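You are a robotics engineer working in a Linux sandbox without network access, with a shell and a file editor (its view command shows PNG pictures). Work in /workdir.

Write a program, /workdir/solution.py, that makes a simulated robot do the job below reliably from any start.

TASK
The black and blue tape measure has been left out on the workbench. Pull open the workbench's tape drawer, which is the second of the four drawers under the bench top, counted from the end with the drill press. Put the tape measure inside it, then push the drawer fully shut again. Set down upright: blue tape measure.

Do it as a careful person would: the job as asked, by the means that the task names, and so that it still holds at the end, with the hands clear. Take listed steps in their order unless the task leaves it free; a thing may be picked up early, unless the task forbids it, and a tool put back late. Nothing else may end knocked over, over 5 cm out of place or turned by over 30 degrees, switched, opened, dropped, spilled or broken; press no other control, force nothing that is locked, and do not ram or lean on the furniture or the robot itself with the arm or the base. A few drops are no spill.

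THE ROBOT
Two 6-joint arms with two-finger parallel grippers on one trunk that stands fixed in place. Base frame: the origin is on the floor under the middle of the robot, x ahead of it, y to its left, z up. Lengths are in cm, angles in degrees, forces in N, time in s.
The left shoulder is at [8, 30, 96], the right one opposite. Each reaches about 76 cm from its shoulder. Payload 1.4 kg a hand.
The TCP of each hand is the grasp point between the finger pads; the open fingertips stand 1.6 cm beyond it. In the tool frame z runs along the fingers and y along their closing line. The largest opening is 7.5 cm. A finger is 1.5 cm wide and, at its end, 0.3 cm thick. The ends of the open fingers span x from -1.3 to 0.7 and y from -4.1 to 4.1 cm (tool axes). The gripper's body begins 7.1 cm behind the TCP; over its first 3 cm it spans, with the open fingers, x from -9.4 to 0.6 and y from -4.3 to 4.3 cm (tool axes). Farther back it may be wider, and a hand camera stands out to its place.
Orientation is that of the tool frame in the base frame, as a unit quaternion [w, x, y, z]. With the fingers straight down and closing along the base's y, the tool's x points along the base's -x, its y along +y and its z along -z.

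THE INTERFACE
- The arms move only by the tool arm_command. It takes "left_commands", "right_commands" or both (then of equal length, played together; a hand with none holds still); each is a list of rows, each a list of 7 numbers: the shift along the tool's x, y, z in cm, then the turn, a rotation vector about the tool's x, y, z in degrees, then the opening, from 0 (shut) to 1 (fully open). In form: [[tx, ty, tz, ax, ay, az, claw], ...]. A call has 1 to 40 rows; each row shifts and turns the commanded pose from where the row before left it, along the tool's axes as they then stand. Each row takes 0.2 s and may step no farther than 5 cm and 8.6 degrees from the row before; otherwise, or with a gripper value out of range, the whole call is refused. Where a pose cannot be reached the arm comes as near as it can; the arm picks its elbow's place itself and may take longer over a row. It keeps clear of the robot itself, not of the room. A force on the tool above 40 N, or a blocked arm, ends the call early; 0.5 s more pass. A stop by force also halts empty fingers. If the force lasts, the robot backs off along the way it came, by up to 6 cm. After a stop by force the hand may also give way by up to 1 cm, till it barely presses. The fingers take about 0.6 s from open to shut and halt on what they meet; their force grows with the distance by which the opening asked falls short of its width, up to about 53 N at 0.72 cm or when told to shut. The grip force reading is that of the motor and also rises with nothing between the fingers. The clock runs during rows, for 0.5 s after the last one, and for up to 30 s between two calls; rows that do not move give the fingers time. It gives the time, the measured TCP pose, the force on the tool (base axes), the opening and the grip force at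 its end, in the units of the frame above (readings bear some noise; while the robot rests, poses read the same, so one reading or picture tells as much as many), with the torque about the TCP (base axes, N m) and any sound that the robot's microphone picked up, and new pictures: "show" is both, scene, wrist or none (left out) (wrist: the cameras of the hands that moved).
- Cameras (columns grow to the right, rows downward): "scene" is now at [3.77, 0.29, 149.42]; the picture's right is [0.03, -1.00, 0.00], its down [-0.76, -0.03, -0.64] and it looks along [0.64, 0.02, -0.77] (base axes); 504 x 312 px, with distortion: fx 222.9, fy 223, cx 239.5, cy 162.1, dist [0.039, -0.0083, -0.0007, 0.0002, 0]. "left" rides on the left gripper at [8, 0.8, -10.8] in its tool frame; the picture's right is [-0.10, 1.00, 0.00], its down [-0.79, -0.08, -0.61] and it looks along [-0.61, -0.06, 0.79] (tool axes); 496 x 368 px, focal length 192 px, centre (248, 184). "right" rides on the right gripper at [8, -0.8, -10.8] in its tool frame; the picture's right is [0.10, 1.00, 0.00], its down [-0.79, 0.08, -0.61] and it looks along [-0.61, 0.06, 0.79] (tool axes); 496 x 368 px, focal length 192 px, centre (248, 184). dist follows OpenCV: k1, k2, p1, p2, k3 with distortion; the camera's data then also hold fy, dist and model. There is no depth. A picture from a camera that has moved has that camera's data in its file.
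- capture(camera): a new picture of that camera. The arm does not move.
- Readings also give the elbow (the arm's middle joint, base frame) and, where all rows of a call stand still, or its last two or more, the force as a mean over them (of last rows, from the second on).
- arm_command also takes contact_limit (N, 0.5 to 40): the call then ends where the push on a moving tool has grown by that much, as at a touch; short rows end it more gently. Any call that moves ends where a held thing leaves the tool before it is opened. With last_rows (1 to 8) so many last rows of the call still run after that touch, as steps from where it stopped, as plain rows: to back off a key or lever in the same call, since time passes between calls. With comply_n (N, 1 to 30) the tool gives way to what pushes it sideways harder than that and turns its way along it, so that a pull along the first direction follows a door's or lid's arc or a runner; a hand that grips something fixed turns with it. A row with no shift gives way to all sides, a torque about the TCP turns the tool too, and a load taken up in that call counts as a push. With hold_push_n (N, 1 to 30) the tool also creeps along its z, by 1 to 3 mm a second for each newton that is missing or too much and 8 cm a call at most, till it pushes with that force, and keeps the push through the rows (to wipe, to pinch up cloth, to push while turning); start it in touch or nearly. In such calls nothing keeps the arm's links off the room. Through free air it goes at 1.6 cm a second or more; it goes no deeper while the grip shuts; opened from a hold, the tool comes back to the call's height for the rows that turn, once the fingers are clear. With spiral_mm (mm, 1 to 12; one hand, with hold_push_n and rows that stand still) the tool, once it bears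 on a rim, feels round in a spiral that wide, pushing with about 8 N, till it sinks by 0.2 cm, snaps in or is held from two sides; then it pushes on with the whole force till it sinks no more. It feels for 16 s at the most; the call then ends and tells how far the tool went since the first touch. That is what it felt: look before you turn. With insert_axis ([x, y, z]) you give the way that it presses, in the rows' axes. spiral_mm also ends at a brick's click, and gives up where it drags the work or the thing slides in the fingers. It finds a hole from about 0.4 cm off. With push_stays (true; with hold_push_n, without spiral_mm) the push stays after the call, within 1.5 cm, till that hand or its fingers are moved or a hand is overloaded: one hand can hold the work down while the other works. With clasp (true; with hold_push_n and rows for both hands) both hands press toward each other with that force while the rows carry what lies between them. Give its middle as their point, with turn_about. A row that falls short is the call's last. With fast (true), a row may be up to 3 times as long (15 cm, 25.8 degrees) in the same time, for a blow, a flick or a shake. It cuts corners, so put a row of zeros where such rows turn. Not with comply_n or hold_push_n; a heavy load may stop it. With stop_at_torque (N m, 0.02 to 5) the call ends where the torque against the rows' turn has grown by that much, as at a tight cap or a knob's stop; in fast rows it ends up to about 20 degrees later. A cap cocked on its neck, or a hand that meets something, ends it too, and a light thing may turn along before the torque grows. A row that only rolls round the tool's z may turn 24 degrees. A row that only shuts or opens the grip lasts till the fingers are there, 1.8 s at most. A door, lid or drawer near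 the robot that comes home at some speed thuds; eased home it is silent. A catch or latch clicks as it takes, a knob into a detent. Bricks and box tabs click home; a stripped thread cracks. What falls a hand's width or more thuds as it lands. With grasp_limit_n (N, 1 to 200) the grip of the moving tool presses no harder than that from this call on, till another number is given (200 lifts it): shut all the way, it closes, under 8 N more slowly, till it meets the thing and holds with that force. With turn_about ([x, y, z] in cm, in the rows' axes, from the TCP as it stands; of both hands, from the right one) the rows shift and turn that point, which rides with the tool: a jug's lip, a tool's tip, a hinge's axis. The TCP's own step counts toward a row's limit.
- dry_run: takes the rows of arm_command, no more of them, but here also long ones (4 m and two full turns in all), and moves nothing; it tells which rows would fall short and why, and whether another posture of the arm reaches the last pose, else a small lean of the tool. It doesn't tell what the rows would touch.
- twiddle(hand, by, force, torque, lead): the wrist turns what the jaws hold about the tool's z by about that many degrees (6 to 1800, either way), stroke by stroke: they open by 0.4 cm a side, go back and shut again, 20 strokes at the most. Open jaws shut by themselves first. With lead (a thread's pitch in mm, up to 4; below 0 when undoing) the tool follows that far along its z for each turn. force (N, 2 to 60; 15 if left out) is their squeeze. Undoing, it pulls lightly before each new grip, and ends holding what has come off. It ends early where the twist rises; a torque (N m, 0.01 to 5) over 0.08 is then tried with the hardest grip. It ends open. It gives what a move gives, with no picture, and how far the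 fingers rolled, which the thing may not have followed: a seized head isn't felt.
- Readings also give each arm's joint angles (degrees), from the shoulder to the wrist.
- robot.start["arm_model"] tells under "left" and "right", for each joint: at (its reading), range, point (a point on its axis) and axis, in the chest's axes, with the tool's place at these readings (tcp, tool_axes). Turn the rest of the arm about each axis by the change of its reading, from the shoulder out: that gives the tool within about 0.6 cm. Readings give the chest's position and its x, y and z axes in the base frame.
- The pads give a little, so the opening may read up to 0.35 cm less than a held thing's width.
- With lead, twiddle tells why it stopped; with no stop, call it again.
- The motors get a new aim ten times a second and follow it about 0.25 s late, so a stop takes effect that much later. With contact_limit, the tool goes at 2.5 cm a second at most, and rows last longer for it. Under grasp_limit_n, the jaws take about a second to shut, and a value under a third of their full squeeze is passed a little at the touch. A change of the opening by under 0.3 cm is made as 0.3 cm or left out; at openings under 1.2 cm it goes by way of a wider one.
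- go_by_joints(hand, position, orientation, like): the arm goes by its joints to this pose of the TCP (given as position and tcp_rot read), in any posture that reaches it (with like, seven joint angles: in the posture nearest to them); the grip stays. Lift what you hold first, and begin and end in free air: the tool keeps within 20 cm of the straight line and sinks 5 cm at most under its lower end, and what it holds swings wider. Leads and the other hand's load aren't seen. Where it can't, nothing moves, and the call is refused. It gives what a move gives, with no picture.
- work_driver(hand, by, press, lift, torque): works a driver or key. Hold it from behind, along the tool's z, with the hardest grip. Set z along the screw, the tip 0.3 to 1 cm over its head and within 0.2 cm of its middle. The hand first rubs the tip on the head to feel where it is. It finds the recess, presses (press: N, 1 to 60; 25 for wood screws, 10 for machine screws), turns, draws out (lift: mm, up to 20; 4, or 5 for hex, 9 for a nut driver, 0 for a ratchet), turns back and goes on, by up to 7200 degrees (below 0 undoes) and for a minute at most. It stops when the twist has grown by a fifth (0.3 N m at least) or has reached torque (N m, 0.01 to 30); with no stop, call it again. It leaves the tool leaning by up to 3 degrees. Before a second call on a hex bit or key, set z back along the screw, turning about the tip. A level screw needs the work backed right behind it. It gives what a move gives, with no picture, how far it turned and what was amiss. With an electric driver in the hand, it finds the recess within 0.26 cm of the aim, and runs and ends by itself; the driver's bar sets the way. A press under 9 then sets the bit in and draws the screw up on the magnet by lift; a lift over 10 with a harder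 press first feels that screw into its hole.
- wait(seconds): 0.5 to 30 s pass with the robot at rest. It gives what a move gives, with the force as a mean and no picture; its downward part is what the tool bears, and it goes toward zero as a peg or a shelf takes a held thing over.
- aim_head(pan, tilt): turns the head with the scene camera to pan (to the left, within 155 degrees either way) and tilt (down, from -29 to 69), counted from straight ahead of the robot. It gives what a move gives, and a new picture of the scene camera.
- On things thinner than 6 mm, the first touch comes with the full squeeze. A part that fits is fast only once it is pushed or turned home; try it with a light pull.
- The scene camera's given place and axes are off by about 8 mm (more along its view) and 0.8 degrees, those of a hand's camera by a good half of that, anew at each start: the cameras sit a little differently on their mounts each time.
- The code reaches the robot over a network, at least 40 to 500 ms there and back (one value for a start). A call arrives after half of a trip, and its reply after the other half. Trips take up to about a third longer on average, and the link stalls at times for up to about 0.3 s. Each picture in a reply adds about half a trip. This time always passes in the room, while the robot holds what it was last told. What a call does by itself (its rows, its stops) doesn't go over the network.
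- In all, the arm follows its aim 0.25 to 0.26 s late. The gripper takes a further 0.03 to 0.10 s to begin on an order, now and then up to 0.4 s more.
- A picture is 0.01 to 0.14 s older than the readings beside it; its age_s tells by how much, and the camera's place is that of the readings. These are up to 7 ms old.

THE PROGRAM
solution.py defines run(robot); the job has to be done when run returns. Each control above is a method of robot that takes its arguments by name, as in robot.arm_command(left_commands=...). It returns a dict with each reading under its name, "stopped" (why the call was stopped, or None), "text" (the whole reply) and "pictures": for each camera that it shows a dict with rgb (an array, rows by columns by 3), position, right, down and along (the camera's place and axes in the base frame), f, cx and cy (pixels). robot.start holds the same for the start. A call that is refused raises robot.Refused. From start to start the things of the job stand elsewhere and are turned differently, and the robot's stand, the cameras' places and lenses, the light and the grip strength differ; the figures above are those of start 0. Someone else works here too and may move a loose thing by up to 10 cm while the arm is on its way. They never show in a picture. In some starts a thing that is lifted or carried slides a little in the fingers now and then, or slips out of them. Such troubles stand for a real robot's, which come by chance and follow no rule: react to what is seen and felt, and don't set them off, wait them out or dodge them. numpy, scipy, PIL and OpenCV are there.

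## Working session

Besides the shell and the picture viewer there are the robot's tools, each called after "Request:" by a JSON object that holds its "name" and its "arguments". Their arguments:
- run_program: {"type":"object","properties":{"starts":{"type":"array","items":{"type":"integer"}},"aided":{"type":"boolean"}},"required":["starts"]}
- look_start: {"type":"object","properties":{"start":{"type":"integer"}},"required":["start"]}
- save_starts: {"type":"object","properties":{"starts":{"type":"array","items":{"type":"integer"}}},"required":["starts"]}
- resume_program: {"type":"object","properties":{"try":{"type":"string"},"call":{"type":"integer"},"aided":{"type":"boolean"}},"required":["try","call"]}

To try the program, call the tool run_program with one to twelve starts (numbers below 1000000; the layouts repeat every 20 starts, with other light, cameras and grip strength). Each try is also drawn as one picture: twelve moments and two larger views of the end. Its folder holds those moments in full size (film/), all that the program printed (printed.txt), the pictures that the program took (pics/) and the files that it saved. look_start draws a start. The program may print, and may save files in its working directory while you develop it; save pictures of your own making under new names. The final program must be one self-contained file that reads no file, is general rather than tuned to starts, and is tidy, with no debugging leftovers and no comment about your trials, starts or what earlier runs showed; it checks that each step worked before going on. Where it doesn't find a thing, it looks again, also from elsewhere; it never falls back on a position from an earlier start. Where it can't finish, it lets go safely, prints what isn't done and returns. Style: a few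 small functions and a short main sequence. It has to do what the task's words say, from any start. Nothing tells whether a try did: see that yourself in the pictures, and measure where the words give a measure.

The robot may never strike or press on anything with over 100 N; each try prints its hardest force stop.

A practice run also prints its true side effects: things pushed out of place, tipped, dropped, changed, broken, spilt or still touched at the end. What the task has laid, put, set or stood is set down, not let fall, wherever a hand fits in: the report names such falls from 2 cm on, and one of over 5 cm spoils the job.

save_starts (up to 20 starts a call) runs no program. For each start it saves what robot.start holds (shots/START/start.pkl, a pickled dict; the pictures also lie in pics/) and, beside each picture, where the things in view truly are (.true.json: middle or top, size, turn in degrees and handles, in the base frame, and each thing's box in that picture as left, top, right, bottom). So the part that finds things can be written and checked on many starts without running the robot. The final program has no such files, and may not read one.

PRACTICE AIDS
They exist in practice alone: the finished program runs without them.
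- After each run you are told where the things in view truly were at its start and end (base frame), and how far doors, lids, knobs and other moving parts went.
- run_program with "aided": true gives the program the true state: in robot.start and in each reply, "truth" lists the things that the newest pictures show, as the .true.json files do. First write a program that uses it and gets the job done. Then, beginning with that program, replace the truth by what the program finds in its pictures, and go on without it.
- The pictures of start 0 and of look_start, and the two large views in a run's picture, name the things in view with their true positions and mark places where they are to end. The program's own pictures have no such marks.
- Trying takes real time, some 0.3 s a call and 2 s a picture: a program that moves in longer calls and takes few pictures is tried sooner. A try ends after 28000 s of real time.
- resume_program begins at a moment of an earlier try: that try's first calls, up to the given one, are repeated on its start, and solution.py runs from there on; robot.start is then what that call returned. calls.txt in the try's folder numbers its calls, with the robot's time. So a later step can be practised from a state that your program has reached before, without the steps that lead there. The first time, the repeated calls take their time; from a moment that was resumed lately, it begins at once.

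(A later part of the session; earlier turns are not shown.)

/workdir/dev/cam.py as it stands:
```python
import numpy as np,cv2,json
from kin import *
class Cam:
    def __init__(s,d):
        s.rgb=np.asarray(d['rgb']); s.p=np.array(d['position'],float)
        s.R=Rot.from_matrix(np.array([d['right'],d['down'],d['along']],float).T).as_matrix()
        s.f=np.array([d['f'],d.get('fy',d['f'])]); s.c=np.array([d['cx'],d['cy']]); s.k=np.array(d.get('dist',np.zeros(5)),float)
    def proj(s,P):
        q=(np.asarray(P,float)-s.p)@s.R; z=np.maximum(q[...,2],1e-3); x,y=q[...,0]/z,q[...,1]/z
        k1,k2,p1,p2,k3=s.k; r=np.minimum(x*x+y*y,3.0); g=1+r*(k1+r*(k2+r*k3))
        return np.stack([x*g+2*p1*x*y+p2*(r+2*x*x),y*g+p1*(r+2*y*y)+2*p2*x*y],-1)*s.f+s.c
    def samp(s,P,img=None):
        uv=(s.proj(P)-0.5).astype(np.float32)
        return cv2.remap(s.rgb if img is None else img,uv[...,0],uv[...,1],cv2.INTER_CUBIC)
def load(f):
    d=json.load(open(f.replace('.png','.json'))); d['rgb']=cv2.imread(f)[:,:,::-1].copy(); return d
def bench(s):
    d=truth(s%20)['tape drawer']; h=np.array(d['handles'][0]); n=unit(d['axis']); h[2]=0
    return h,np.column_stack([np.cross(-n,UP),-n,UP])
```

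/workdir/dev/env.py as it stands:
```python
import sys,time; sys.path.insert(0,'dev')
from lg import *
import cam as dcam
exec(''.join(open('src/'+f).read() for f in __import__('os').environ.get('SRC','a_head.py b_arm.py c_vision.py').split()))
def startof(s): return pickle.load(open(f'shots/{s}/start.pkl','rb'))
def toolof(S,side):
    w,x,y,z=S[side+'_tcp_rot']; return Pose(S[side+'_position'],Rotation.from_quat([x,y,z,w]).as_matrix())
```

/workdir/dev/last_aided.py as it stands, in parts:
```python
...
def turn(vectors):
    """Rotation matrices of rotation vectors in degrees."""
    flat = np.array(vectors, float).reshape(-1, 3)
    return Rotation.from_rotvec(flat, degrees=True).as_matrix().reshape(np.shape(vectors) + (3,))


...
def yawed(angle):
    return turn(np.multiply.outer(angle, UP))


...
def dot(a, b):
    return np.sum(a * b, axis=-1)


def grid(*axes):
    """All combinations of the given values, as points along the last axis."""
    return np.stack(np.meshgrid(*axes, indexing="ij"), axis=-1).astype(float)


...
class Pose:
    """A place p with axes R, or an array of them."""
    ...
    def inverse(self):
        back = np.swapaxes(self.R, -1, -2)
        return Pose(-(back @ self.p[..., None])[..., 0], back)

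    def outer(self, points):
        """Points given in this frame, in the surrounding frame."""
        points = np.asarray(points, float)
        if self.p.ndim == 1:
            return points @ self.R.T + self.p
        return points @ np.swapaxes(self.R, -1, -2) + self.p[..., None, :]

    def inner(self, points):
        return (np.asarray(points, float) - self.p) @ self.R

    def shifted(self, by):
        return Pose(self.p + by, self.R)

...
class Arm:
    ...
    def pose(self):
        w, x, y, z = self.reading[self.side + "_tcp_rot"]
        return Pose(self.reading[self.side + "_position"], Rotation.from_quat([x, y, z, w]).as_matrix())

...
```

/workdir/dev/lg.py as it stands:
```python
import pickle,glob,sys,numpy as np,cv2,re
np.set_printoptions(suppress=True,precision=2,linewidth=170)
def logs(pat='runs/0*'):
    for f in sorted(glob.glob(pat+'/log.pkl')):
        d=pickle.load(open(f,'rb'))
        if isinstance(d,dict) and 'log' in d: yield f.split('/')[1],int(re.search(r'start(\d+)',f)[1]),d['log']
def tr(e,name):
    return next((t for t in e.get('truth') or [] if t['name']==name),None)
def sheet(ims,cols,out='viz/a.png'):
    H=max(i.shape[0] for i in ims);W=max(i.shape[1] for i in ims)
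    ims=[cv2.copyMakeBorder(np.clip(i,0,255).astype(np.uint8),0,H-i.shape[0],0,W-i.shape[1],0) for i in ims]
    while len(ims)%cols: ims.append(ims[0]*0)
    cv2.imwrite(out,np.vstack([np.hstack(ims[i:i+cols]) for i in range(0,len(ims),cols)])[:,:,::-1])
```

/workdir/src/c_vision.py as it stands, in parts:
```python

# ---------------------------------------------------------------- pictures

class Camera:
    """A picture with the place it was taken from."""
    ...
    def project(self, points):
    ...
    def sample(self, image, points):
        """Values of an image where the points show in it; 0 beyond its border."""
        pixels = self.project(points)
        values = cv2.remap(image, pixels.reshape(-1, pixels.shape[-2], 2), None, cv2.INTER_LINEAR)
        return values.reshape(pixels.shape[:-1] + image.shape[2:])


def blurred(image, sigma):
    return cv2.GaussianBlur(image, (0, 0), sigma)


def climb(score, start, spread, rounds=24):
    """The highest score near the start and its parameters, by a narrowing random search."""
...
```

```bash
cd /workdir && cat > dev/t8.py <<'E'
exec(open('dev/env.py').read())
def feat(c):
    r,g,b=np.moveaxis(blurred(c.rgb,0.8),-1,0); return (r-b)/(r+b+12)+0.12*np.log(r+g+b+20)
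groups={}
for n,s,L in list(logs('runs/009*'))+list(logs('runs/010*'))+list(logs('runs/008_start1'))+list(logs('runs/008_start10')):
    S=startof(s)
    for side in('left','right'):
        c=Camera(S['pictures'][side]); m=toolof(S,side).inverse()@c.pose; c.pose=m; c.f=feat(c); c.gap=7.5; g=[c]
        for e in [e for e in L if e['cam']==side and e['tag'] in('handle','tape')][:1]:
            c=Camera(e['pic']); c.pose=m; c.f=feat(c); c.gap=e['gap']; g.append(c)
        groups[s,side]=g
V=np.array([(-3.8,0,-2.2),(-0.7,0,1.3),(0.3,0.25,1.6),(0.6,0.6,-1.6),(0.6,1.9,-4.2)])
def edgepts(V,gap):
    t=np.linspace(0.03,.97,9)[:,None]
    seg=lambda a,b: V[...,a,None,:]+t*(V[...,b,None,:]-V[...,a,None,:])
    P=np.concatenate([seg(0,1),seg(0,1)*.5+.5*V[...,1,None,:],seg(2,3),seg(3,4)],-2)+[0,gap/2,0]
    n=np.array([[0,-1,0]]*18+[[0,1,0]]*18,float)
    return np.concatenate([P,P*[1,-1,1]],-2),np.concatenate([n,-n])
def sc(c,V,off):
    P,n=edgepts(V,c.gap); P=P-off[...,None,:]
    return sum(np.tanh((c.sample(c.f,P+w*n)-c.sample(c.f,P-w*n))/0.2).mean(-1) for w in(0.1,0.25))/2
offs={}
for it in range(4):
    for k,g in groups.items():
        f=lambda o:sum(sc(c,V,o) for c in g)/len(g)
        if it==0: G=grid(*[np.arange(-1.4,1.5,.28)]*3).reshape(-1,3); st=G[np.argmax(f(G))]
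        else: st=offs[k][1]
        offs[k]=climb(f,st,[.2]*3,14)
    O=np.array([o[1] for o in offs.values()]); m=O.mean(0); print('mean',m,'sd',O.std(0),'score',np.percentile([o[0] for o in offs.values()],[0,10,50]))
    for k in offs: offs[k]=(offs[k][0],offs[k][1]-m*[1,0,1])
    V0=V.copy(); V=V-m*[1,0,1]
    def F(p):
        W=p.reshape(-1,5,3); pr=((W-V0)**2).sum((1,2))*0.002+(W[:,:2,1]**2).sum(1)*0.1+(W[:,2,2]-1.6)**2*.1+(W[:,0,2]+2.2)**2*.1+(W[:,4,2]+4.2)**2*.1+(W[:,1,2]-1.3)**2*.1
        return np.mean([sc(c,W,offs[k][1]) for k,g in groups.items() for c in g],0)-pr
    s_,p=climb(F,V.ravel(),[.12]*15,40); V=p.reshape(5,3); print(s_,V.tolist() and V.round(2).tolist())
ims=[]
for k,g in groups.items():
    print(k,offs[k][1],'%.2f'%offs[k][0],end='; ')
    c=g[0]; im=c.rgb.copy()
    for u,v in c.project(edgepts(V,c.gap)[0]-offs[k][1]): im[int(round(v)),int(round(u))]=0,255,0
    ims.append(im[135:275,130:380][::-1,::-1])
sheet(ims,6); pickle.dump({k:o[1] for k,o in offs.items()},open('dev/offs.pkl','wb'))
E
time python dev/t8.py
```

```text
mean [-0.26 -0.08  0.35] sd [0.38 0.33 0.45] score [0.33 0.46 0.54]
0.5366141684012996 [[-3.75, 0.1, -2.26], [-0.53, -0.01, 1.26], [0.18, 0.51, 1.55], [0.97, 0.43, -1.57], [0.65, 1.86, -4.21]]
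mean [-0.03 -0.08  0.09] sd [0.39 0.34 0.51] score [0.34 0.48 0.55]
0.5409795937313574 [[-3.7, 0.09, -2.25], [-0.51, -0.01, 1.27], [0.15, 0.52, 1.56], [0.96, 0.45, -1.58], [0.58, 1.95, -4.22]]
mean [-0.02 -0.08  0.07] sd [0.4  0.34 0.51] score [0.34 0.48 0.55]
0.5419955707772696 [[-3.65, 0.08, -2.24], [-0.52, -0.01, 1.28], [0.13, 0.54, 1.56], [0.97, 0.45, -1.6], [0.54, 2.01, -4.23]]
mean [-0.02 -0.08  0.07] sd [0.41 0.34 0.52] score [0.34 0.48 0.55]
0.5421862563413417 [[-3.6, 0.07, -2.24], [-0.55, -0.01, 1.28], [0.13, 0.54, 1.57], [0.94, 0.46, -1.57], [0.47, 2.07, -4.23]]
(0, 'left') [0.02 0.07 0.2 ] 0.58; (0, 'right') [ 0.55 -0.25 -0.26] 0.62; (13, 'left') [0.03 0.08 0.6 ] 0.34; (13, 'right') [-0.35 -0.07  0.29] 0.45; (2, 'left') [-0.68  0.02 -0.21] 0.55; (2, 'right') [ 0.05 -0.56  0.84] 0.60; (3, 'left') [ 0.24  0.05 -1.52] 0.44; (3, 'right') [-0.01 -0.59  0.36] 0.62; (4, 'left') [ 0.15  0.   -0.4 ] 0.52; (4, 'right') [-0.03 -0.06  0.27] 0.50; (5, 'left') [ 0.11  0.16 -0.04] 0.53; (5, 'right') [0.09 0.04 0.09] 0.62; (11, 'left') [-0.18 -0.3  -0.05] 0.55; (11, 'right') [-0.39  0.23  0.17] 0.53; (12, 'left') [-0.27  0.61 -1.04] 0.55; (12, 'right') [ 0.15 -0.23  0.06] 0.54; (14, 'left') [-0.5   0.48  0.49] 0.54; (14, 'right') [-0.47 -0.22  0.49] 0.59; (15, 'left') [-0.27 -0.32  0.12] 0.57; (15, 'right') [0.05 0.23 0.15] 0.59; (16, 'left') [ 0.79 -0.06 -0.93] 0.48; (16, 'right') [-0.75 -0.72  1.08] 0.50; (17, 'left') [-0.45  0.02  0.66] 0.53; (17, 'right') [-0.06  0.46 -0.35] 0.48; (18, 'left') [-0.04 -0.1   0.24] 0.53; (18, 'right') [ 0.89  0.15 -0.63] 0.60; (19, 'left') [ 0.74 -0.49 -0.86] 0.50; (19, 'right') [-0.13  0.25 -0.26] 0.56; (6, 'left') [-0.16 -0.53  0.02] 0.55; (6, 'right') [-0.23 -0.53 -0.23] 0.67; (7, 'left') [ 0.87 -0.43 -0.58] 0.52; (7, 'right') [0.11 0.47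 0.24] 0.63; (8, 'left') [0.12 0.41 0.44] 0.55; (8, 'right') [-0.44 -0.49  0.39] 0.61; (9, 'left') [ 0.5  -0.1  -0.03] 0.54; (9, 'right') [ 0.32 -0.18 -0.02] 0.59; (1, 'left') [0.21 0.18 0.06] 0.54; (1, 'right') [ 0.38 -0.74 -0.45] 0.56; (10, 'left') [-0.52 -0.16  0.06] 0.49; (10, 'right') [-0.43 -0.09  0.55] 0.51; 
real	0m17.580s
user	0m16.921s
sys	0m0.832s
```

View /workdir/viz/a.png

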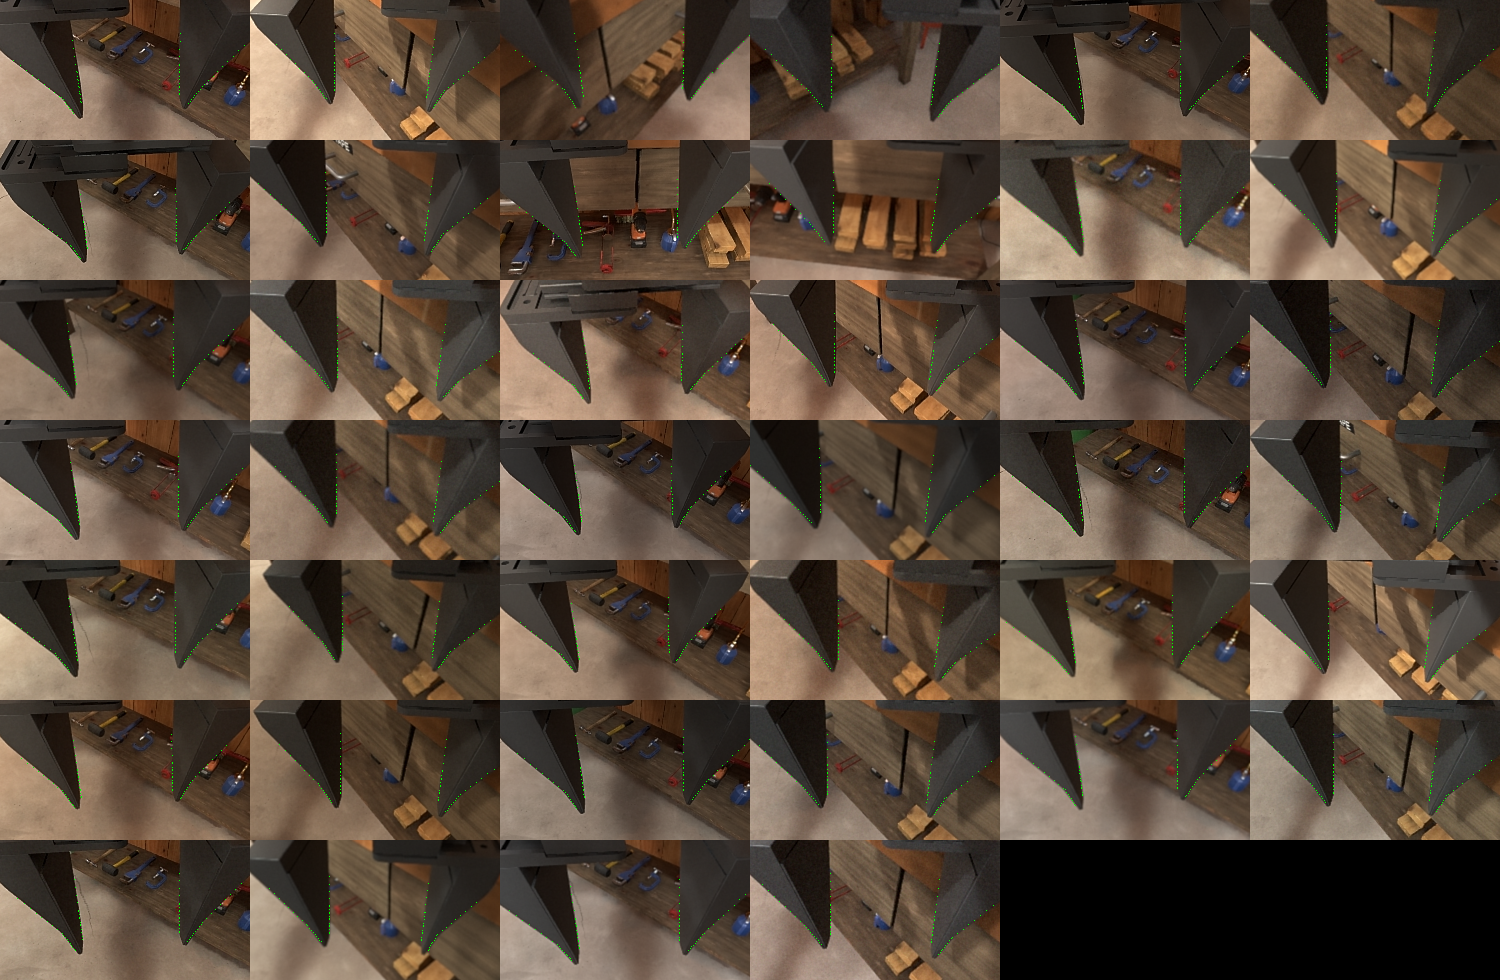

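```bash
cd /workdir && cat > dev/t9.py <<'E'
exec(open('dev/env.py').read())
ims=[]
for n,s,L in list(logs('runs/009*'))+list(logs('runs/010*')):
    o,B=dcam.bench(s); row=[]
    for e in [[e for e in L if e['tag']=='survey'][0],[e for e in L if e['tag']=='tape'][0]]:
        c=Camera(e['pic']); t=np.array(tr(e,'tape measure')['centre']); u,v=c.project(t[None])[0].astype(int)
        r,g,b=np.moveaxis(blurred(c.rgb,0.7),-1,0); w=(r-b)/(r+b+12)
        R=int(c.focal[0]*8/np.linalg.norm(t-c.pose.p)); sl=np.s_[max(v-R,0):v+R,max(u-R,0):u+R]
        ww=w[sl]; V=((r+g+b)/3)[sl]; wood=np.median(ww); m=ww<0.45*wood
        print(s,e['cam'][:2],'wood %.2f V %3d | obj w'%(wood,np.median(V)),np.percentile(ww[m],[2,10,50,80]),'V',np.percentile(V[m],[10,50,90]).round(),end='   ')
        a=cv2.resize(c.rgb[sl],(120,120),interpolation=cv2.INTER_CUBIC); k=cv2.applyColorMap(np.clip((cv2.resize(ww,(120,120))+.4)*255,0,255).astype(np.uint8),cv2.COLORMAP_TURBO)[:,:,::-1]
        row+=[a,k]
    print(); ims.append(np.hstack(row))
sheet(ims,3)
E
python dev/t9.py
```

```text
0 sc wood 0.48 V  96 | obj w [-0.2  -0.14  0.03  0.15] V [45. 64. 90.]   0 ri wood 0.48 V 117 | obj w [-0.26 -0.15  0.13  0.16] V [ 45.  65. 121.]   
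13 sc wood 0.47 V  85 | obj w [-0.23 -0.17  0.02  0.13] V [44. 66. 86.]   13 le wood 0.32 V  95 | obj w [-0.22 -0.05  0.1   0.12] V [ 54. 128. 145.]   
2 sc wood 0.44 V  91 | obj w [-0.21 -0.13  0.06  0.14] V [45. 65. 89.]   2 ri wood 0.45 V  91 | obj w [-0.1   0.04  0.15  0.18] V [34. 48. 72.]   
3 sc wood 0.47 V  89 | obj w [-0.19 -0.12  0.03  0.15] V [42. 58. 86.]   3 ri wood 0.47 V  91 | obj w [-0.28 -0.17  0.12  0.15] V [37. 49. 95.]   
4 sc wood 0.48 V 108 | obj w [-0.18 -0.13  0.01  0.13] V [54. 72. 96.]   4 ri wood 0.45 V 108 | obj w [-0.27 -0.04  0.11  0.16] V [ 37.  75. 192.]   
5 sc wood 0.46 V 111 | obj w [-0.22 -0.14  0.06  0.15] V [ 55.  79. 108.]   5 ri wood 0.45 V 121 | obj w [-0.16  0.    0.11  0.15] V [40. 62. 94.]   
11 sc wood 0.47 V 101 | obj w [-0.14 -0.1   0.1   0.14] V [52. 65. 83.]   11 ri wood 0.45 V  89 | obj w [-0.18 -0.05  0.09  0.11] V [ 60.  80. 115.]   
12 sc wood 0.48 V 100 | obj w [-0.17 -0.1   0.08  0.14] V [51. 63. 92.]   12 ri wood 0.49 V  95 | obj w [-0.27 -0.15  0.12  0.15] V [ 52.  69. 109.]   
14 sc wood 0.47 V  95 | obj w [-0.08 -0.03  0.11  0.14] V [49. 60. 87.]   14 ri wood 0.43 V  81 | obj w [-0.17 -0.04  0.08  0.1 ] V [36. 49. 68.]   
15 sc wood 0.46 V 103 | obj w [-0.08 -0.04  0.09  0.13] V [54. 66. 84.]   15 ri wood 0.46 V  79 | obj w [-0.13 -0.03  0.1   0.12] V [41. 57. 74.]   
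16 sc wood 0.46 V  80 | obj w [-0.24 -0.18  0.03  0.13] V [38. 61. 79.]   16 ri wood 0.37 V  91 | obj w [-0.09  0.03  0.08  0.12] V [ 32.  56. 228.]   
17 sc wood 0.43 V 108 | obj w [-0.3  -0.24 -0.08  0.07] V [ 56.  74. 106.]   17 ri wood 0.40 V  94 | obj w [-0.32 -0.16  0.12  0.15] V [ 34.  60. 150.]   
18 sc wood 0.48 V  76 | obj w [0.02 0.04 0.12 0.16] V [40. 48. 57.]   18 ri wood 0.48 V  80 | obj w [-0.12 -0.03  0.15  0.18] V [39. 48. 67.]   
19 sc wood 0.47 V  91 | obj w [-0.09 -0.05  0.1   0.14] V [48. 59. 73.]   19 ri wood 0.50 V  94 | obj w [-0.16 -0.03  0.16  0.19] V [40. 52. 80.]   
6 sc wood 0.47 V 108 | obj w [-0.1  -0.06  0.1   0.13] V [58. 70. 89.]   6 ri wood 0.45 V 114 | obj w [-0.23 -0.07  0.1   0.14] V [ 46.  68. 101.]   
7 sc wood 0.43 V  91 | obj w [-0.12 -0.04  0.07  0.11] V [48. 58. 90.]   7 ri wood 0.49 V  83 | obj w [-0.14 -0.03  0.14  0.16] V [40. 51. 69.]   
8 sc wood 0.46 V  96 | obj w [-0.21 -0.14  0.06  0.14] V [49. 61. 88.]   8 ri wood 0.44 V  90 | obj w [-0.31 -0.2   0.09  0.11] V [38. 55. 98.]   
9 sc wood 0.45 V 100 | obj w [-0.1  -0.07  0.08  0.13] V [54. 64. 80.]   9 ri wood 0.42 V  78 | obj w [-0.2  -0.05  0.05  0.08] V [ 41.  63. 129.]   
```

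View /workdir/viz/a.png

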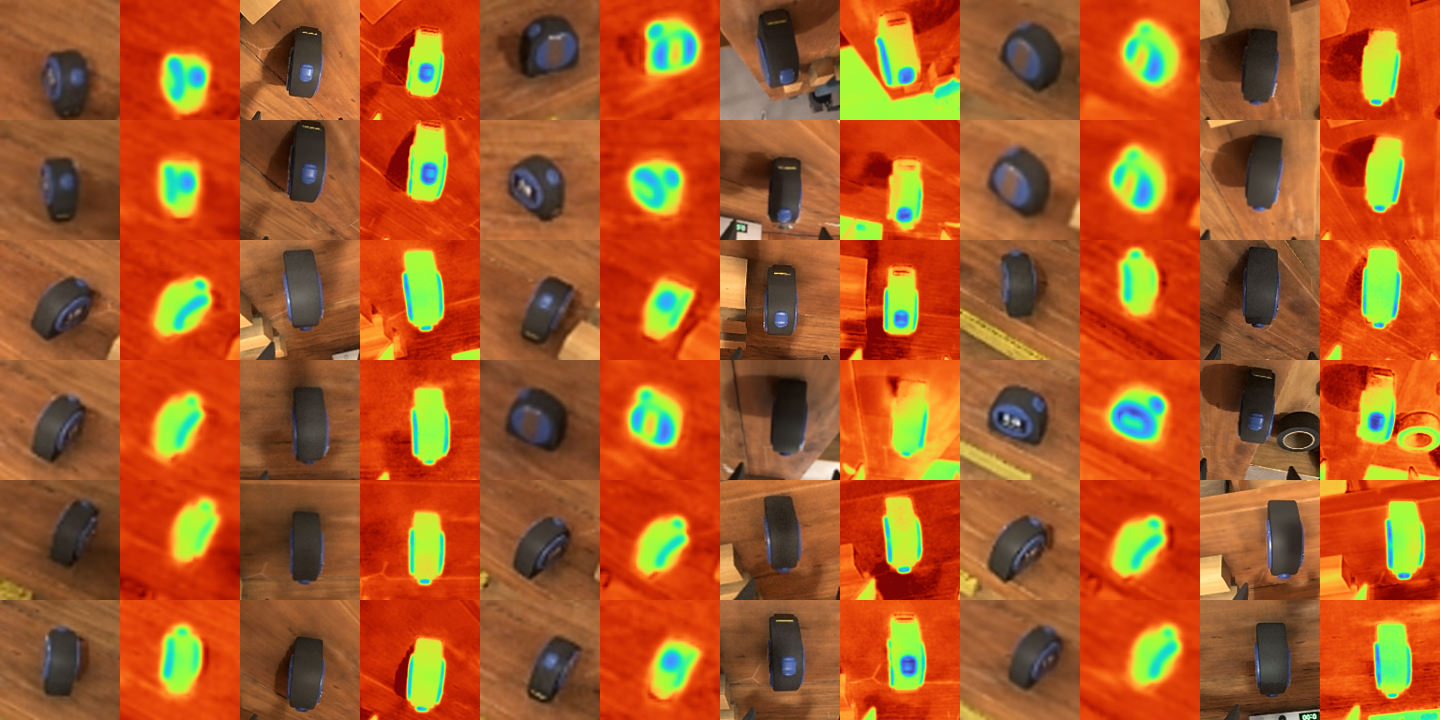

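```bash
cd /workdir && cat > dev/t10.py <<'E'
exec(open('dev/env.py').read())
offs=pickle.load(open('dev/offs.pkl','rb'))
n,s,L=next(logs('runs/012*'))
def cams(L,s):
    for e in L:
        c=Camera(e['pic']); tool=Pose(*e['tool']); c.pose=c.pose.shifted(tool.R@offs[s,e['cam']]); t=tr(e,'tape measure'); c.t=Pose(t['centre'],yawed(t['yaw'])); yield c
ims=[]
C=list(cams(L,17))
# align on the blue disc, then rectify on the plane of the label side
for c in C[:3]:
    r,g,b=np.moveaxis(blurred(c.rgb,0.7),-1,0); w=(r-b)/(r+b+12); blue=np.tanh((0.03-w)/.05)
    a=np.radians(np.arange(0,360,6)); ring=lambda r:np.stack([-.25+r*np.cos(a),0*a-1.55,r*np.sin(a)],-1)
    xs=np.linspace(-1.7,1.7,12); lab=lambda h:np.array([[x-.25,-1.55,z] for x in xs for z in(-h,h)])
    def f(p):
        T=c.t@Pose(p[:,:3],turn(p[:,3:6]))
        return (c.sample(blue,T.outer(ring(2.6)))-c.sample(blue,T.outer(ring(2.95)))).mean(-1)+.3*(c.sample(blue,T.outer(lab(1.25)))-c.sample(blue,T.outer(lab(.95)))).mean(-1)-.002*(p[:,3:]**2).sum(1)/4
    sc,p=climb(f,np.zeros(6),[.5]*3+[2]*3,40); print(sc,p); T=c.t@Pose(p[:3],turn(p[3:]))
    for y in(-1.55,-1.2):
        g=np.arange(-4.5,4.5,.02); P=T.outer(np.stack(np.broadcast_arrays(g[None],y,-g[:,None]),-1)); im=255*(c.sample(c.rgb,P)/255)**.7
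        for k in range(25,450,50): im[k,::3]=im[::3,k]=(0,255,0)
        ims.append(im)
sheet(ims[::2]+ims[1::2],3)
E
python dev/t10.py
```

```text
1.8978697488172864 [-0.37 -0.23  0.51  2.12  1.81 -1.87]
1.9207505495951684 [-0.15 -0.22  0.38  0.28  2.22 -1.18]
1.9232118283805921 [-0.03 -0.13  0.1  -2.23  3.81 -0.34]
```

View /workdir/viz/a.png

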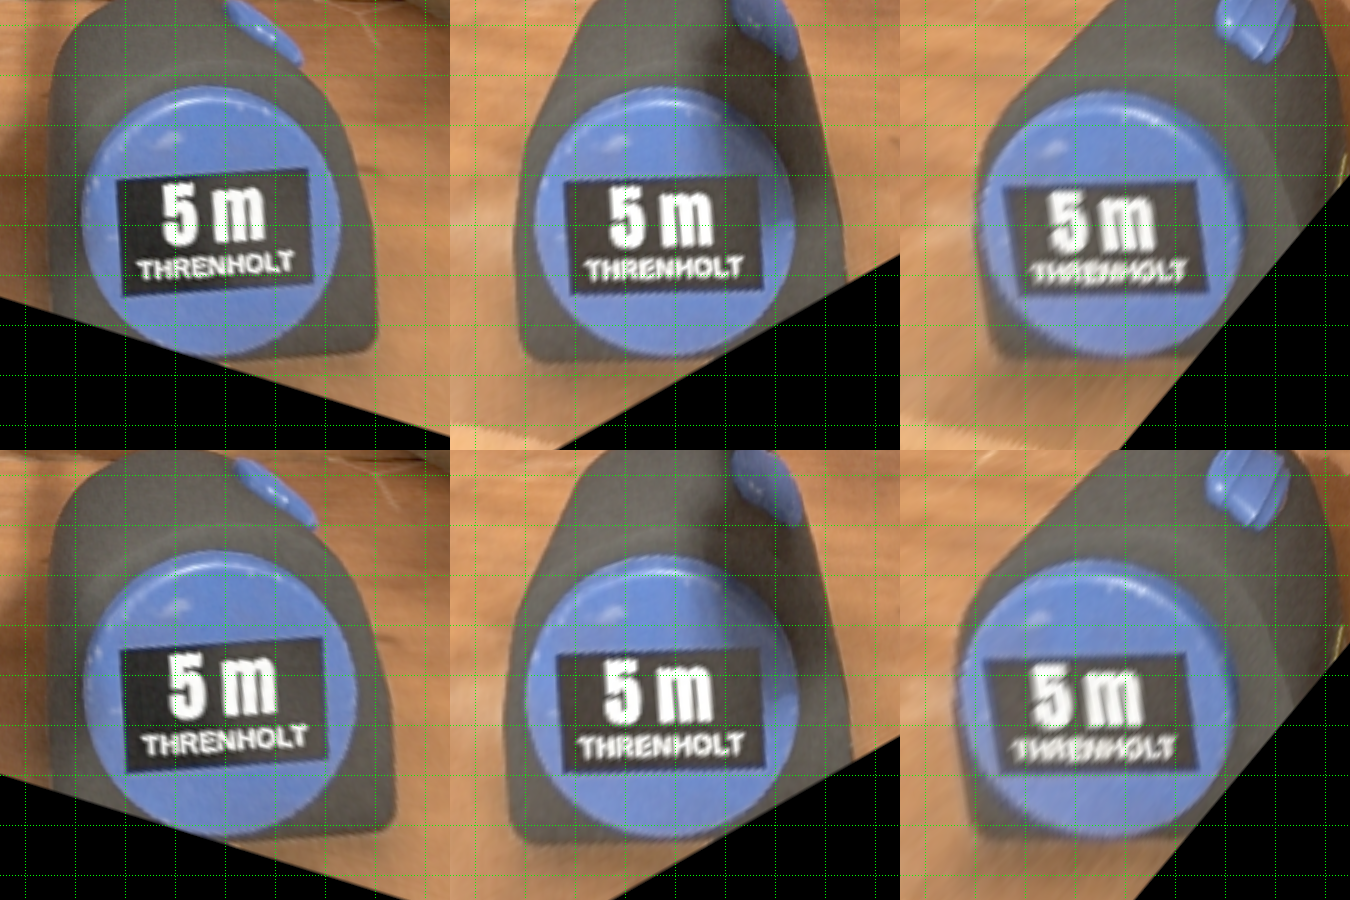

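```bash
cd /workdir && cat > dev/t11.py <<'E'
exec(open('dev/env.py').read())
offs=pickle.load(open('dev/offs.pkl','rb'))
def model(q,step=0.3):
    cx,R,mouth,mz,hb,rd,hd,ba,bl,bw,bh=q
    a=np.radians(np.arange(0,360,5)); circ=np.column_stack([cx+R*np.cos(a),R*np.sin(a)+3.35-R])
    hull=cv2.convexHull(np.vstack([circ,[(cx-R,-2.9),(cx-R+.4,-3.35),(mouth-.2,-3.35),(mouth,-3.15),(mouth,mz)]]).astype(np.float32))[:,0].astype(float)
    hull=np.vstack([hull,hull[:1]]); arc=np.r_[0,np.cumsum(np.linalg.norm(np.diff(hull,axis=0),axis=1))]
    k=np.linspace(0,arc[-1],73); c=np.column_stack([np.interp(k,arc,hull[:,i]) for i in(0,1)]); mid=(c[1:]+c[:-1])/2; d=np.diff(c,axis=0); n=np.column_stack([d[:,1],-d[:,0]])
    C=np.array([cx,3.35-R]); P=[];N=[];K=[]
    def add(xz,y,nxz,ny,k):
        P.append(np.column_stack([xz[:,0],np.full(len(xz),y),xz[:,1]])); N.append(np.column_stack([nxz[:,0],np.broadcast_to(ny,len(xz)),nxz[:,1]])); K.append(np.broadcast_to(k,len(xz)))
    ang=np.degrees(np.arctan2(*(mid-C).T[::-1])); un=n/np.linalg.norm(n,axis=1)[:,None]
    for y in (np.arange(8)-3.5)/4*hb:
        btn=np.clip((bl-abs(ang-ba))/5+.5,0,1)*np.clip((bw-abs(y))/(hb/4)+.5,0,1)
        add(mid,y,n*hb/4*(1-btn)[:,None],0,0); add(mid+un*bh,y,n*hb/4*btn[:,None],0,1)
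    r=np.linalg.norm(mid-C,axis=1); e=(mid-C)/r[:,None]; dth=np.einsum('ij,ij->i',n,e)/r
    for s in(-1,1):
        for t in(1/6,.5,5/6): rr=rd+t*(r-rd); add(C+e*rr[:,None],s*hb,0*n,s*rr*dth*(r-rd)/3,0)
        add(C+e*rd,s*(hb+hd)/2,e*(rd*dth*(hd-hb))[:,None],0,1)
        i=np.arange(240)+.5; xz=rd*np.sqrt(i/240)[:,None]*np.column_stack([np.cos(2.39996*i),np.sin(2.39996*i)])
        add(C+xz,s*hd,0*xz,s*np.pi*rd*rd/240,np.where((abs(xz)<([1.9,1.15] if s<0 else [.95,9])).all(1),2 if s<0 else 3,1))
    P,N,K=map(np.concatenate,(P,N,K)); keep=np.linalg.norm(N,axis=1)>0
    return P[keep],N[keep],K[keep]
def maps(c):
    r,g,b=np.moveaxis(blurred(c.rgb,0.9),-1,0); V=(r+g+b)/3; w=(r-b)/(r+b+12)
    solid=np.tanh((0.30-w-0.06*np.log((V+5)/80))/.08); blue=np.tanh((0.03-w)/.05)
    m=np.stack([np.minimum(np.minimum(solid,np.tanh((140-V)/25)),0.6-0.4*blue),np.minimum(solid,0.7+0.6*blue)+0.3*np.maximum(blue,0),np.minimum(solid,0.6-0.4*blue),0*w+.5],-1)
    return m*c.free[...,None]
def score(c,M,T):
    P,N,K=M; eye=(T.inverse()@c.pose).p; v=eye[...,None,:]-P; d=np.linalg.norm(v,axis=-1); w=np.maximum(dot(v,N),0)/d**3
    val=c.sample(c.m,T.outer(P))[...,np.arange(len(P)),K]
    return (w*val).sum(-1),w.sum(-1)
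F=np.array([(-7.3,0,-6),(-3.6,0.05,-2.24),(-0.55,0,1.28),(0.13,0.5,1.57),(0.94,0.46,-1.57),(0.47,2.07,-4.23),(0.2,2.8,-5.9)])
def prep(e,s):
    c=Camera(e['pic']); tool=Pose(*e['tool']); c.tool=tool; c.pose=c.pose.shifted(tool.R@offs[s,e['cam']]); t=tr(e,'tape measure'); c.t=Pose(t['centre'],yawed(t['yaw'])); c.tag=e['tag']
    f=F+[0,e['gap']/2,0]; poly=np.vstack([f,[(0,7,-12),(0,-7,-12)],(f*[1,-1,1])[::-1]]); px=c.project(tool.outer(poly)).round().astype(np.int32)
    cv2.fillPoly(c.free,[px],0); cv2.polylines(c.free,[px],True,0,5); c.m=maps(c); return c
if __name__=='__main__':
    C=[prep(e,17) for e in next(logs('runs/012*'))[2]]
    for n,s,L in list(logs('runs/009*'))+list(logs('runs/010_start1[1-5]')):
        T=[e for e in L if e['tag']=='tape']; C+=[prep(T[1+s%2],s)]
    q=np.array([-.28,3.3,3.45,-2.4,1.27,2.7,1.55,55,16,.65,.2])
    for it in range(3):
        M=model(q)
        for c in C:
            if it==0: c.p=np.zeros(6); c.n=score(c,M,c.t)[1]
            c.s,c.p=climb(lambda p:score(c,M,c.t@Pose(p[:,:3],turn(p[:,3:])))[0]/c.n-.0004*(p[:,3:5]**2).sum(1),c.p,np.array([.6]*3+[2,2,4])/(1+it),18); c.T=c.t@Pose(c.p[:3],turn(c.p[3:]))
        sp=np.array([0,.03,.1,.2,.04,.05,.03,3,2,.06,.05])
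        s_,q=climb(lambda Q:np.array([np.mean([score(c,M_,c.T)[0]/c.n for c in C]) for M_ in map(model,Q)])-3*(Q[:,1]-3.33)**2,q,sp,7); print(s_,q)
    ims=[]; M=model(q)
    for c in C:
        print(c.p,'%.2f'%c.s)
        P,N,K=M; vis=dot(c.T.inner(c.pose.p)-P,N)>0; px=c.project(c.T.outer(P))[vis]; lo=px.mean(0)-np.ptp(px,axis=0).max()*.62; z=250/(np.ptp(px,axis=0).max()*1.24)
        im=cv2.warpAffine(255*(c.rgb/255)**.7*(.6+.4*c.free[...,None]),np.array([[z,0,-lo[0]*z],[0,z,-lo[1]*z]],float),(250,250))
        for (u,v),k in zip((px-lo)*z,K[vis]): im[int(v)%250,int(u)%250]=[(0,255,0),(255,255,0),(255,0,0),(255,0,255)][k]
        ims.append(im[::-1,::-1])
    sheet(ims,6)
E
time python dev/t11.py
```

```text
0.9560480111990733 [-0.28  3.32  3.36 -2.03  1.18  2.6   1.77 55.09 15.98  0.62  0.18]
1.0120765443456317 [-0.28  3.32  3.34 -1.78  1.11  2.48  1.91 54.26 15.87  0.71  0.16]
1.0619301349215091 [-0.28  3.32  3.26 -1.02  0.97  2.43  2.07 52.68 14.64  0.73  0.09]
[-0.27 -0.26  0.59  1.57  0.42 -4.06] 0.98
[ 0.09 -0.26  0.57  1.82  1.95 -3.37] 0.97
[ 0.52 -0.31  0.5  -0.88  2.29 -4.9 ] 0.94
[ 1.69 -0.65  1.01 -0.2  -4.81 -7.32] 0.88
[ 1.83  0.23  1.18  1.71 -2.95 -3.1 ] 1.12
[1.58 0.92 0.63 0.09 0.77 0.58] 0.73
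[ 1.44 -0.02  1.44  1.23  3.28 -3.17] 1.02
[ 2.34 -0.04  0.42  2.42 -4.34  3.41] 1.16
[-0.4  -0.28  1.48 -1.79 -3.26  3.38] 1.06
[ 1.36  0.39  0.79  1.44  0.56 -4.83] 1.08
[ 0.22 -0.33  1.67  3.12  0.13 -9.93] 0.79
[-0.77  0.12  0.5   1.87 -1.91  3.13] 1.02
[-1.44 -0.03  0.88  2.31 -0.23  3.03] 1.24
[1.51 0.36 1.01 2.61 3.67 2.3 ] 1.05
[-1.55 -0.55  1.31 -0.1  -0.8   0.61] 1.26
[-1.21  0.15  1.22  2.31  1.66 -3.99] 1.17
real	0m20.182s
user	0m20.427s
sys	0m0.421s
```

View /workdir/viz/a.png

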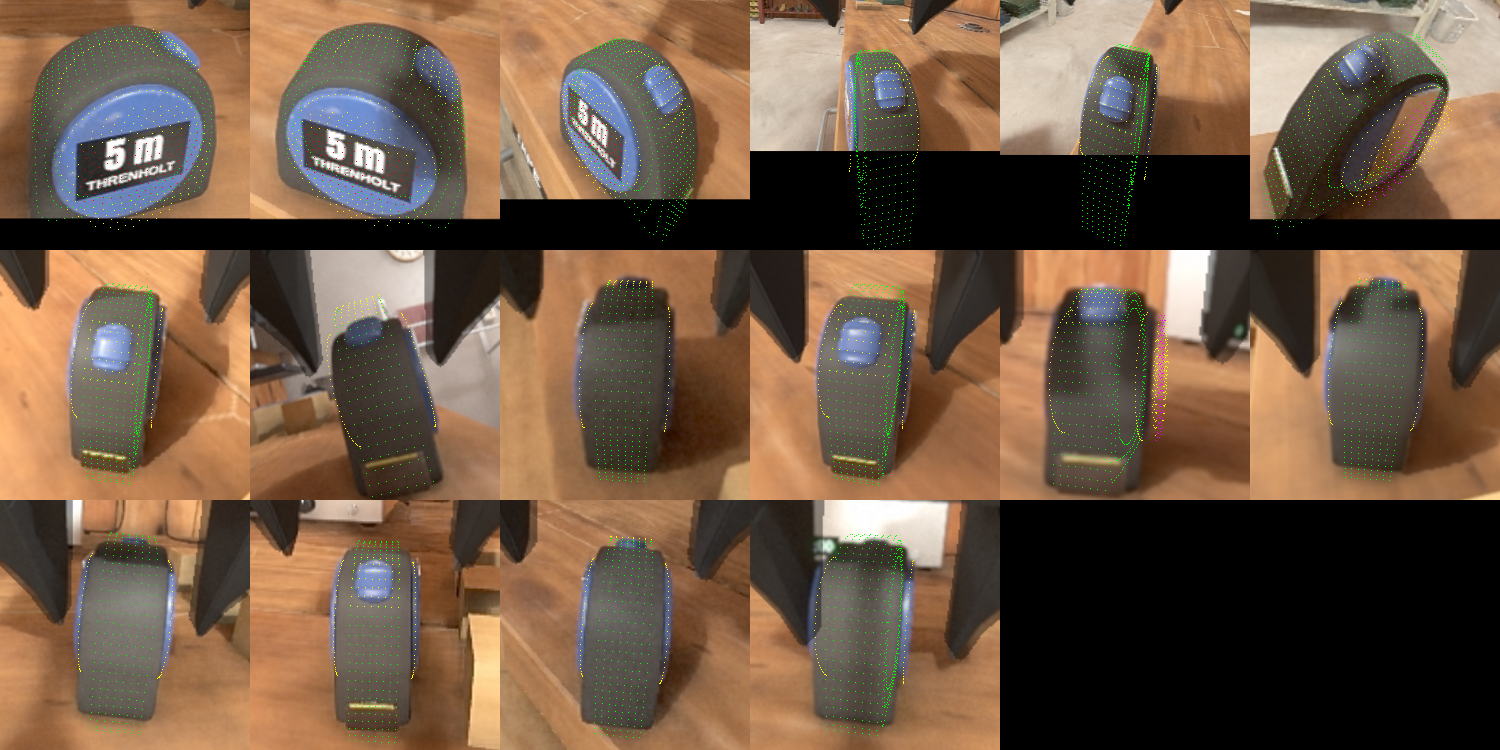

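```bash
cd /workdir && cat > dev/t11.py <<'E'
exec(open('dev/env.py').read())
offs=pickle.load(open('dev/offs.pkl','rb'))
def model(q):
    cx,R,mouth,mz,hb,rd,hd,ba,bl,bw,bh,dz,ch,hc=q
    def arc(r,a0,a1,n,z=3.35-R): a=np.radians(np.linspace(a0,a1,n)); return np.column_stack([cx+r*np.cos(a),z+r*np.sin(a)])
    def prism(o,*ys): return np.array([(x,y,z) for x,z in o for y in ys])
    rect=lambda a,b:[(cx+i*a,3.35-R+j*b) for i in(-1,1) for j in(-1,1)]
    case=np.vstack([arc(R,0,180,13),[(cx-R,-3.35+ch),(cx-R+ch,-3.35),(mouth,-3.35),(mouth,mz)]])
    Y=np.array([0,1.,0]); b=np.array([np.cos(np.radians(ba)),0,np.sin(np.radians(ba))]); disc=arc(rd,0,340,18,3.35-R+dz)
    return [(prism(case,-hb,hb),0*Y,0,(1,0)),(prism(disc,-hb,-hd),-Y,hb,(1,1)),(prism(disc,hb,hd),Y,hb,(1,1)),
      (prism(np.vstack([arc(R,ba-bl,ba+bl,2),arc(R+bh,ba-bl*.7,ba+bl*.7,2)]),-bw,bw),b,R-.6,(1,1)),
      (prism(rect(1.9,1.15),-hd),-Y,hd,(1,0)),(prism(rect(.9,2.5),hd,hc),Y,hd,(.3,0))]
def maps(c):
    r,g,b=np.moveaxis(blurred(c.rgb,0.7),-1,0); V=(r+g+b)/3; w=(r-b)/(r+b+12)
    blue=np.tanh((0.04-w)/.05); solid=np.minimum(np.tanh((0.30-w-0.06*np.log((V+5)/80))/.08),np.maximum(np.tanh((140-V)/25),blue))
    return np.stack([solid,.5*blue],-1)*c.free[...,None]
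SZ=144
def crop(c,p):
    c.z=SZ*np.dot(p-c.pose.p,c.pose.R[:,2])/c.focal[0]/15; c.lo=c.project(p[None])[0]-SZ/2/c.z
    c.A=np.column_stack([np.eye(2)*c.z,-c.lo*c.z]); c.m=cv2.warpAffine(maps(c),c.A,(SZ,SZ))
def draw(c,M,T):
    eye=(T.inverse()@c.pose).p; px=[((c.project(T.outer(v))-c.lo)*c.z*16).astype(np.int32) for v,*_ in M]
    for i in range(len(eye)):
        im=np.zeros((SZ,SZ,2),np.float32); front=[eye[i]@n>o for _,n,o,_ in M]
        for k in [k for k in range(len(M)-1,-1,-1) if not front[k]]+[k for k in range(len(M)) if front[k]]:
            cv2.fillConvexPoly(im,cv2.convexHull(px[k][i]),M[k][3],cv2.LINE_4,4)
        yield im
def score(c,M,T): return np.array([np.vdot(im,c.m) for im in draw(c,M,T)])/(SZ/15)**2/30
F=np.array([(-7.3,0,-6),(-3.6,0.05,-2.24),(-0.55,0,1.28),(0.13,0.5,1.57),(0.94,0.46,-1.57),(0.47,2.07,-4.23),(0.2,2.8,-5.9)])
def prep(e,s):
    c=Camera(e['pic']); tool=Pose(*e['tool']); c.tool=tool; c.pose=c.pose.shifted(tool.R@offs[s,e['cam']]); t=tr(e,'tape measure'); c.t=Pose(t['centre'],yawed(t['yaw'])); c.tag=e['tag']
    f=F+[0,e['gap']/2,0]; poly=np.vstack([f,[(0,7,-12),(0,-7,-12)],(f*[1,-1,1])[::-1]]); px=c.project(tool.outer(poly)).round().astype(np.int32)
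    cv2.fillPoly(c.free,[px],0); cv2.polylines(c.free,[px],True,0,5); crop(c,c.t.p); return c
if __name__=='__main__':
    C=[prep(e,17) for e in next(logs('runs/012*'))[2]]
    for n,s,L in list(logs('runs/009*'))+list(logs('runs/010_start1[1-5]')):
        T=[e for e in L if e['tag']=='tape']; C+=[prep(T[1+s%2],s)]
    for e in next(logs('runs/011*'))[2][:2]: c=prep(e,19); c.t=Pose(c.t.p,c.t.R@turn([-90,0,0])); C.append(c)
    q=np.array([-.28,3.32,3.45,-2.4,1.3,2.7,1.55,55,16,.65,.25,0,.3,1.7])
    for it in range(6):
        M=model(q)
        for c in C:
            if it==0: c.p=np.zeros(6)
            c.s,c.p=climb(lambda p:score(c,M,c.t@Pose(p[:,:3],turn(p[:,3:])))-.0004*(p[:,3:5]**2).sum(1),c.p,np.array([.6]*3+[2,2,3])/(1+it),18 if it==0 else 9); c.T=c.t@Pose(c.p[:3],turn(c.p[3:]))
        sp=np.array([0,0,.1,.2,.04,.05,.03,3,2,.06,.05,.05,.1,.05])
        s_,q=climb(lambda Q:np.array([np.mean([score(c,M_,c.T[None])[0] for c in C]) for M_ in map(model,Q)]),q,sp,7); print(s_,q)
    ims=[]; M=model(q)
    for c in C:
        print(c.p,'%.2f'%c.s)
        im=cv2.resize(cv2.warpAffine(255*(c.rgb/255)**.7*(.6+.4*c.free[...,None]),c.A,(SZ,SZ)),None,fx=2,fy=2); d=cv2.resize(next(draw(c,M,c.T[None])).sum(-1),None,fx=2,fy=2,interpolation=0)
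        im[(d!=np.roll(d,1,0))|(d!=np.roll(d,1,1))]=0,255,0; ims.append(im[::-1,::-1][20:-20,20:-20])
    sheet(ims,6)
E
time python dev/t11.py
```

```text
1.1201247 [-0.28  3.32  3.05 -2.    1.33  2.64  1.65 54.18 14.91  0.64  0.26  0.03  0.6   1.79]
1.1388059 [-0.28  3.32  2.85 -1.9   1.35  2.61  1.71 54.08 14.97  0.65  0.27  0.06  0.73  1.87]
1.1463935 [-0.28  3.32  2.77 -2.07  1.37  2.62  1.71 53.9  15.03  0.64  0.32  0.09  0.74  1.88]
1.1479974 [-0.28  3.32  2.73 -2.13  1.38  2.59  1.73 54.09 15.28  0.65  0.37  0.12  0.69  1.88]
1.1518017 [-0.28  3.32  2.7  -1.96  1.39  2.59  1.74 53.31 14.77  0.64  0.42  0.14  0.7   1.9 ]
1.153563 [-0.28  3.32  2.67 -2.05  1.4   2.59  1.75 53.61 14.95  0.65  0.44  0.16  0.7   1.91]
[-0.3  -0.09  0.4   2.69 -0.62 -2.38] 1.81
[ 0.07 -0.06  0.21  1.34  1.44 -2.73] 1.69
[ 0.38 -0.21  0.24  0.25 -0.27 -3.66] 1.67
[ 0.82 -0.33  0.29 -0.42 -2.77 -5.  ] 1.18
[ 1.05  0.07  0.34  0.34 -1.7  -0.43] 1.11
[ 1.07  0.42  0.1  -3.27  1.43  0.81] 1.03
[ 0.23 -0.22  0.39 -1.7   2.8  -1.93] 0.95
[ 1.13 -0.07 -0.16  1.42 -0.92  0.26] 1.08
[ 0.45 -0.11  0.56  0.24 -0.87  5.06] 0.93
[ 0.53  0.17 -0.19 -0.55 -2.12 -1.12] 1.04
[-0.02 -0.56  1.45  1.38 -0.96  3.1 ] 0.85
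[ 0.08  0.17 -0.26  2.36 -0.1   2.48] 1.00
[-0.45 -0.08  0.31  1.   -0.16  0.68] 1.21
[0.3  0.35 0.36 3.66 0.93 1.05] 0.98
[-0.65 -0.53  0.41  0.26 -0.95  1.5 ] 1.22
[-2.6   0.23  2.87  0.23 -3.   -2.6 ] 1.10
[ 0.77  0.21 -0.23 -0.16 -0.47 -6.6 ] 1.43
[ 5.75  1.17 -1.38 -2.4  -0.89 19.45] 0.44
real	0m21.452s
user	0m21.416s
sys	0m0.149s
```

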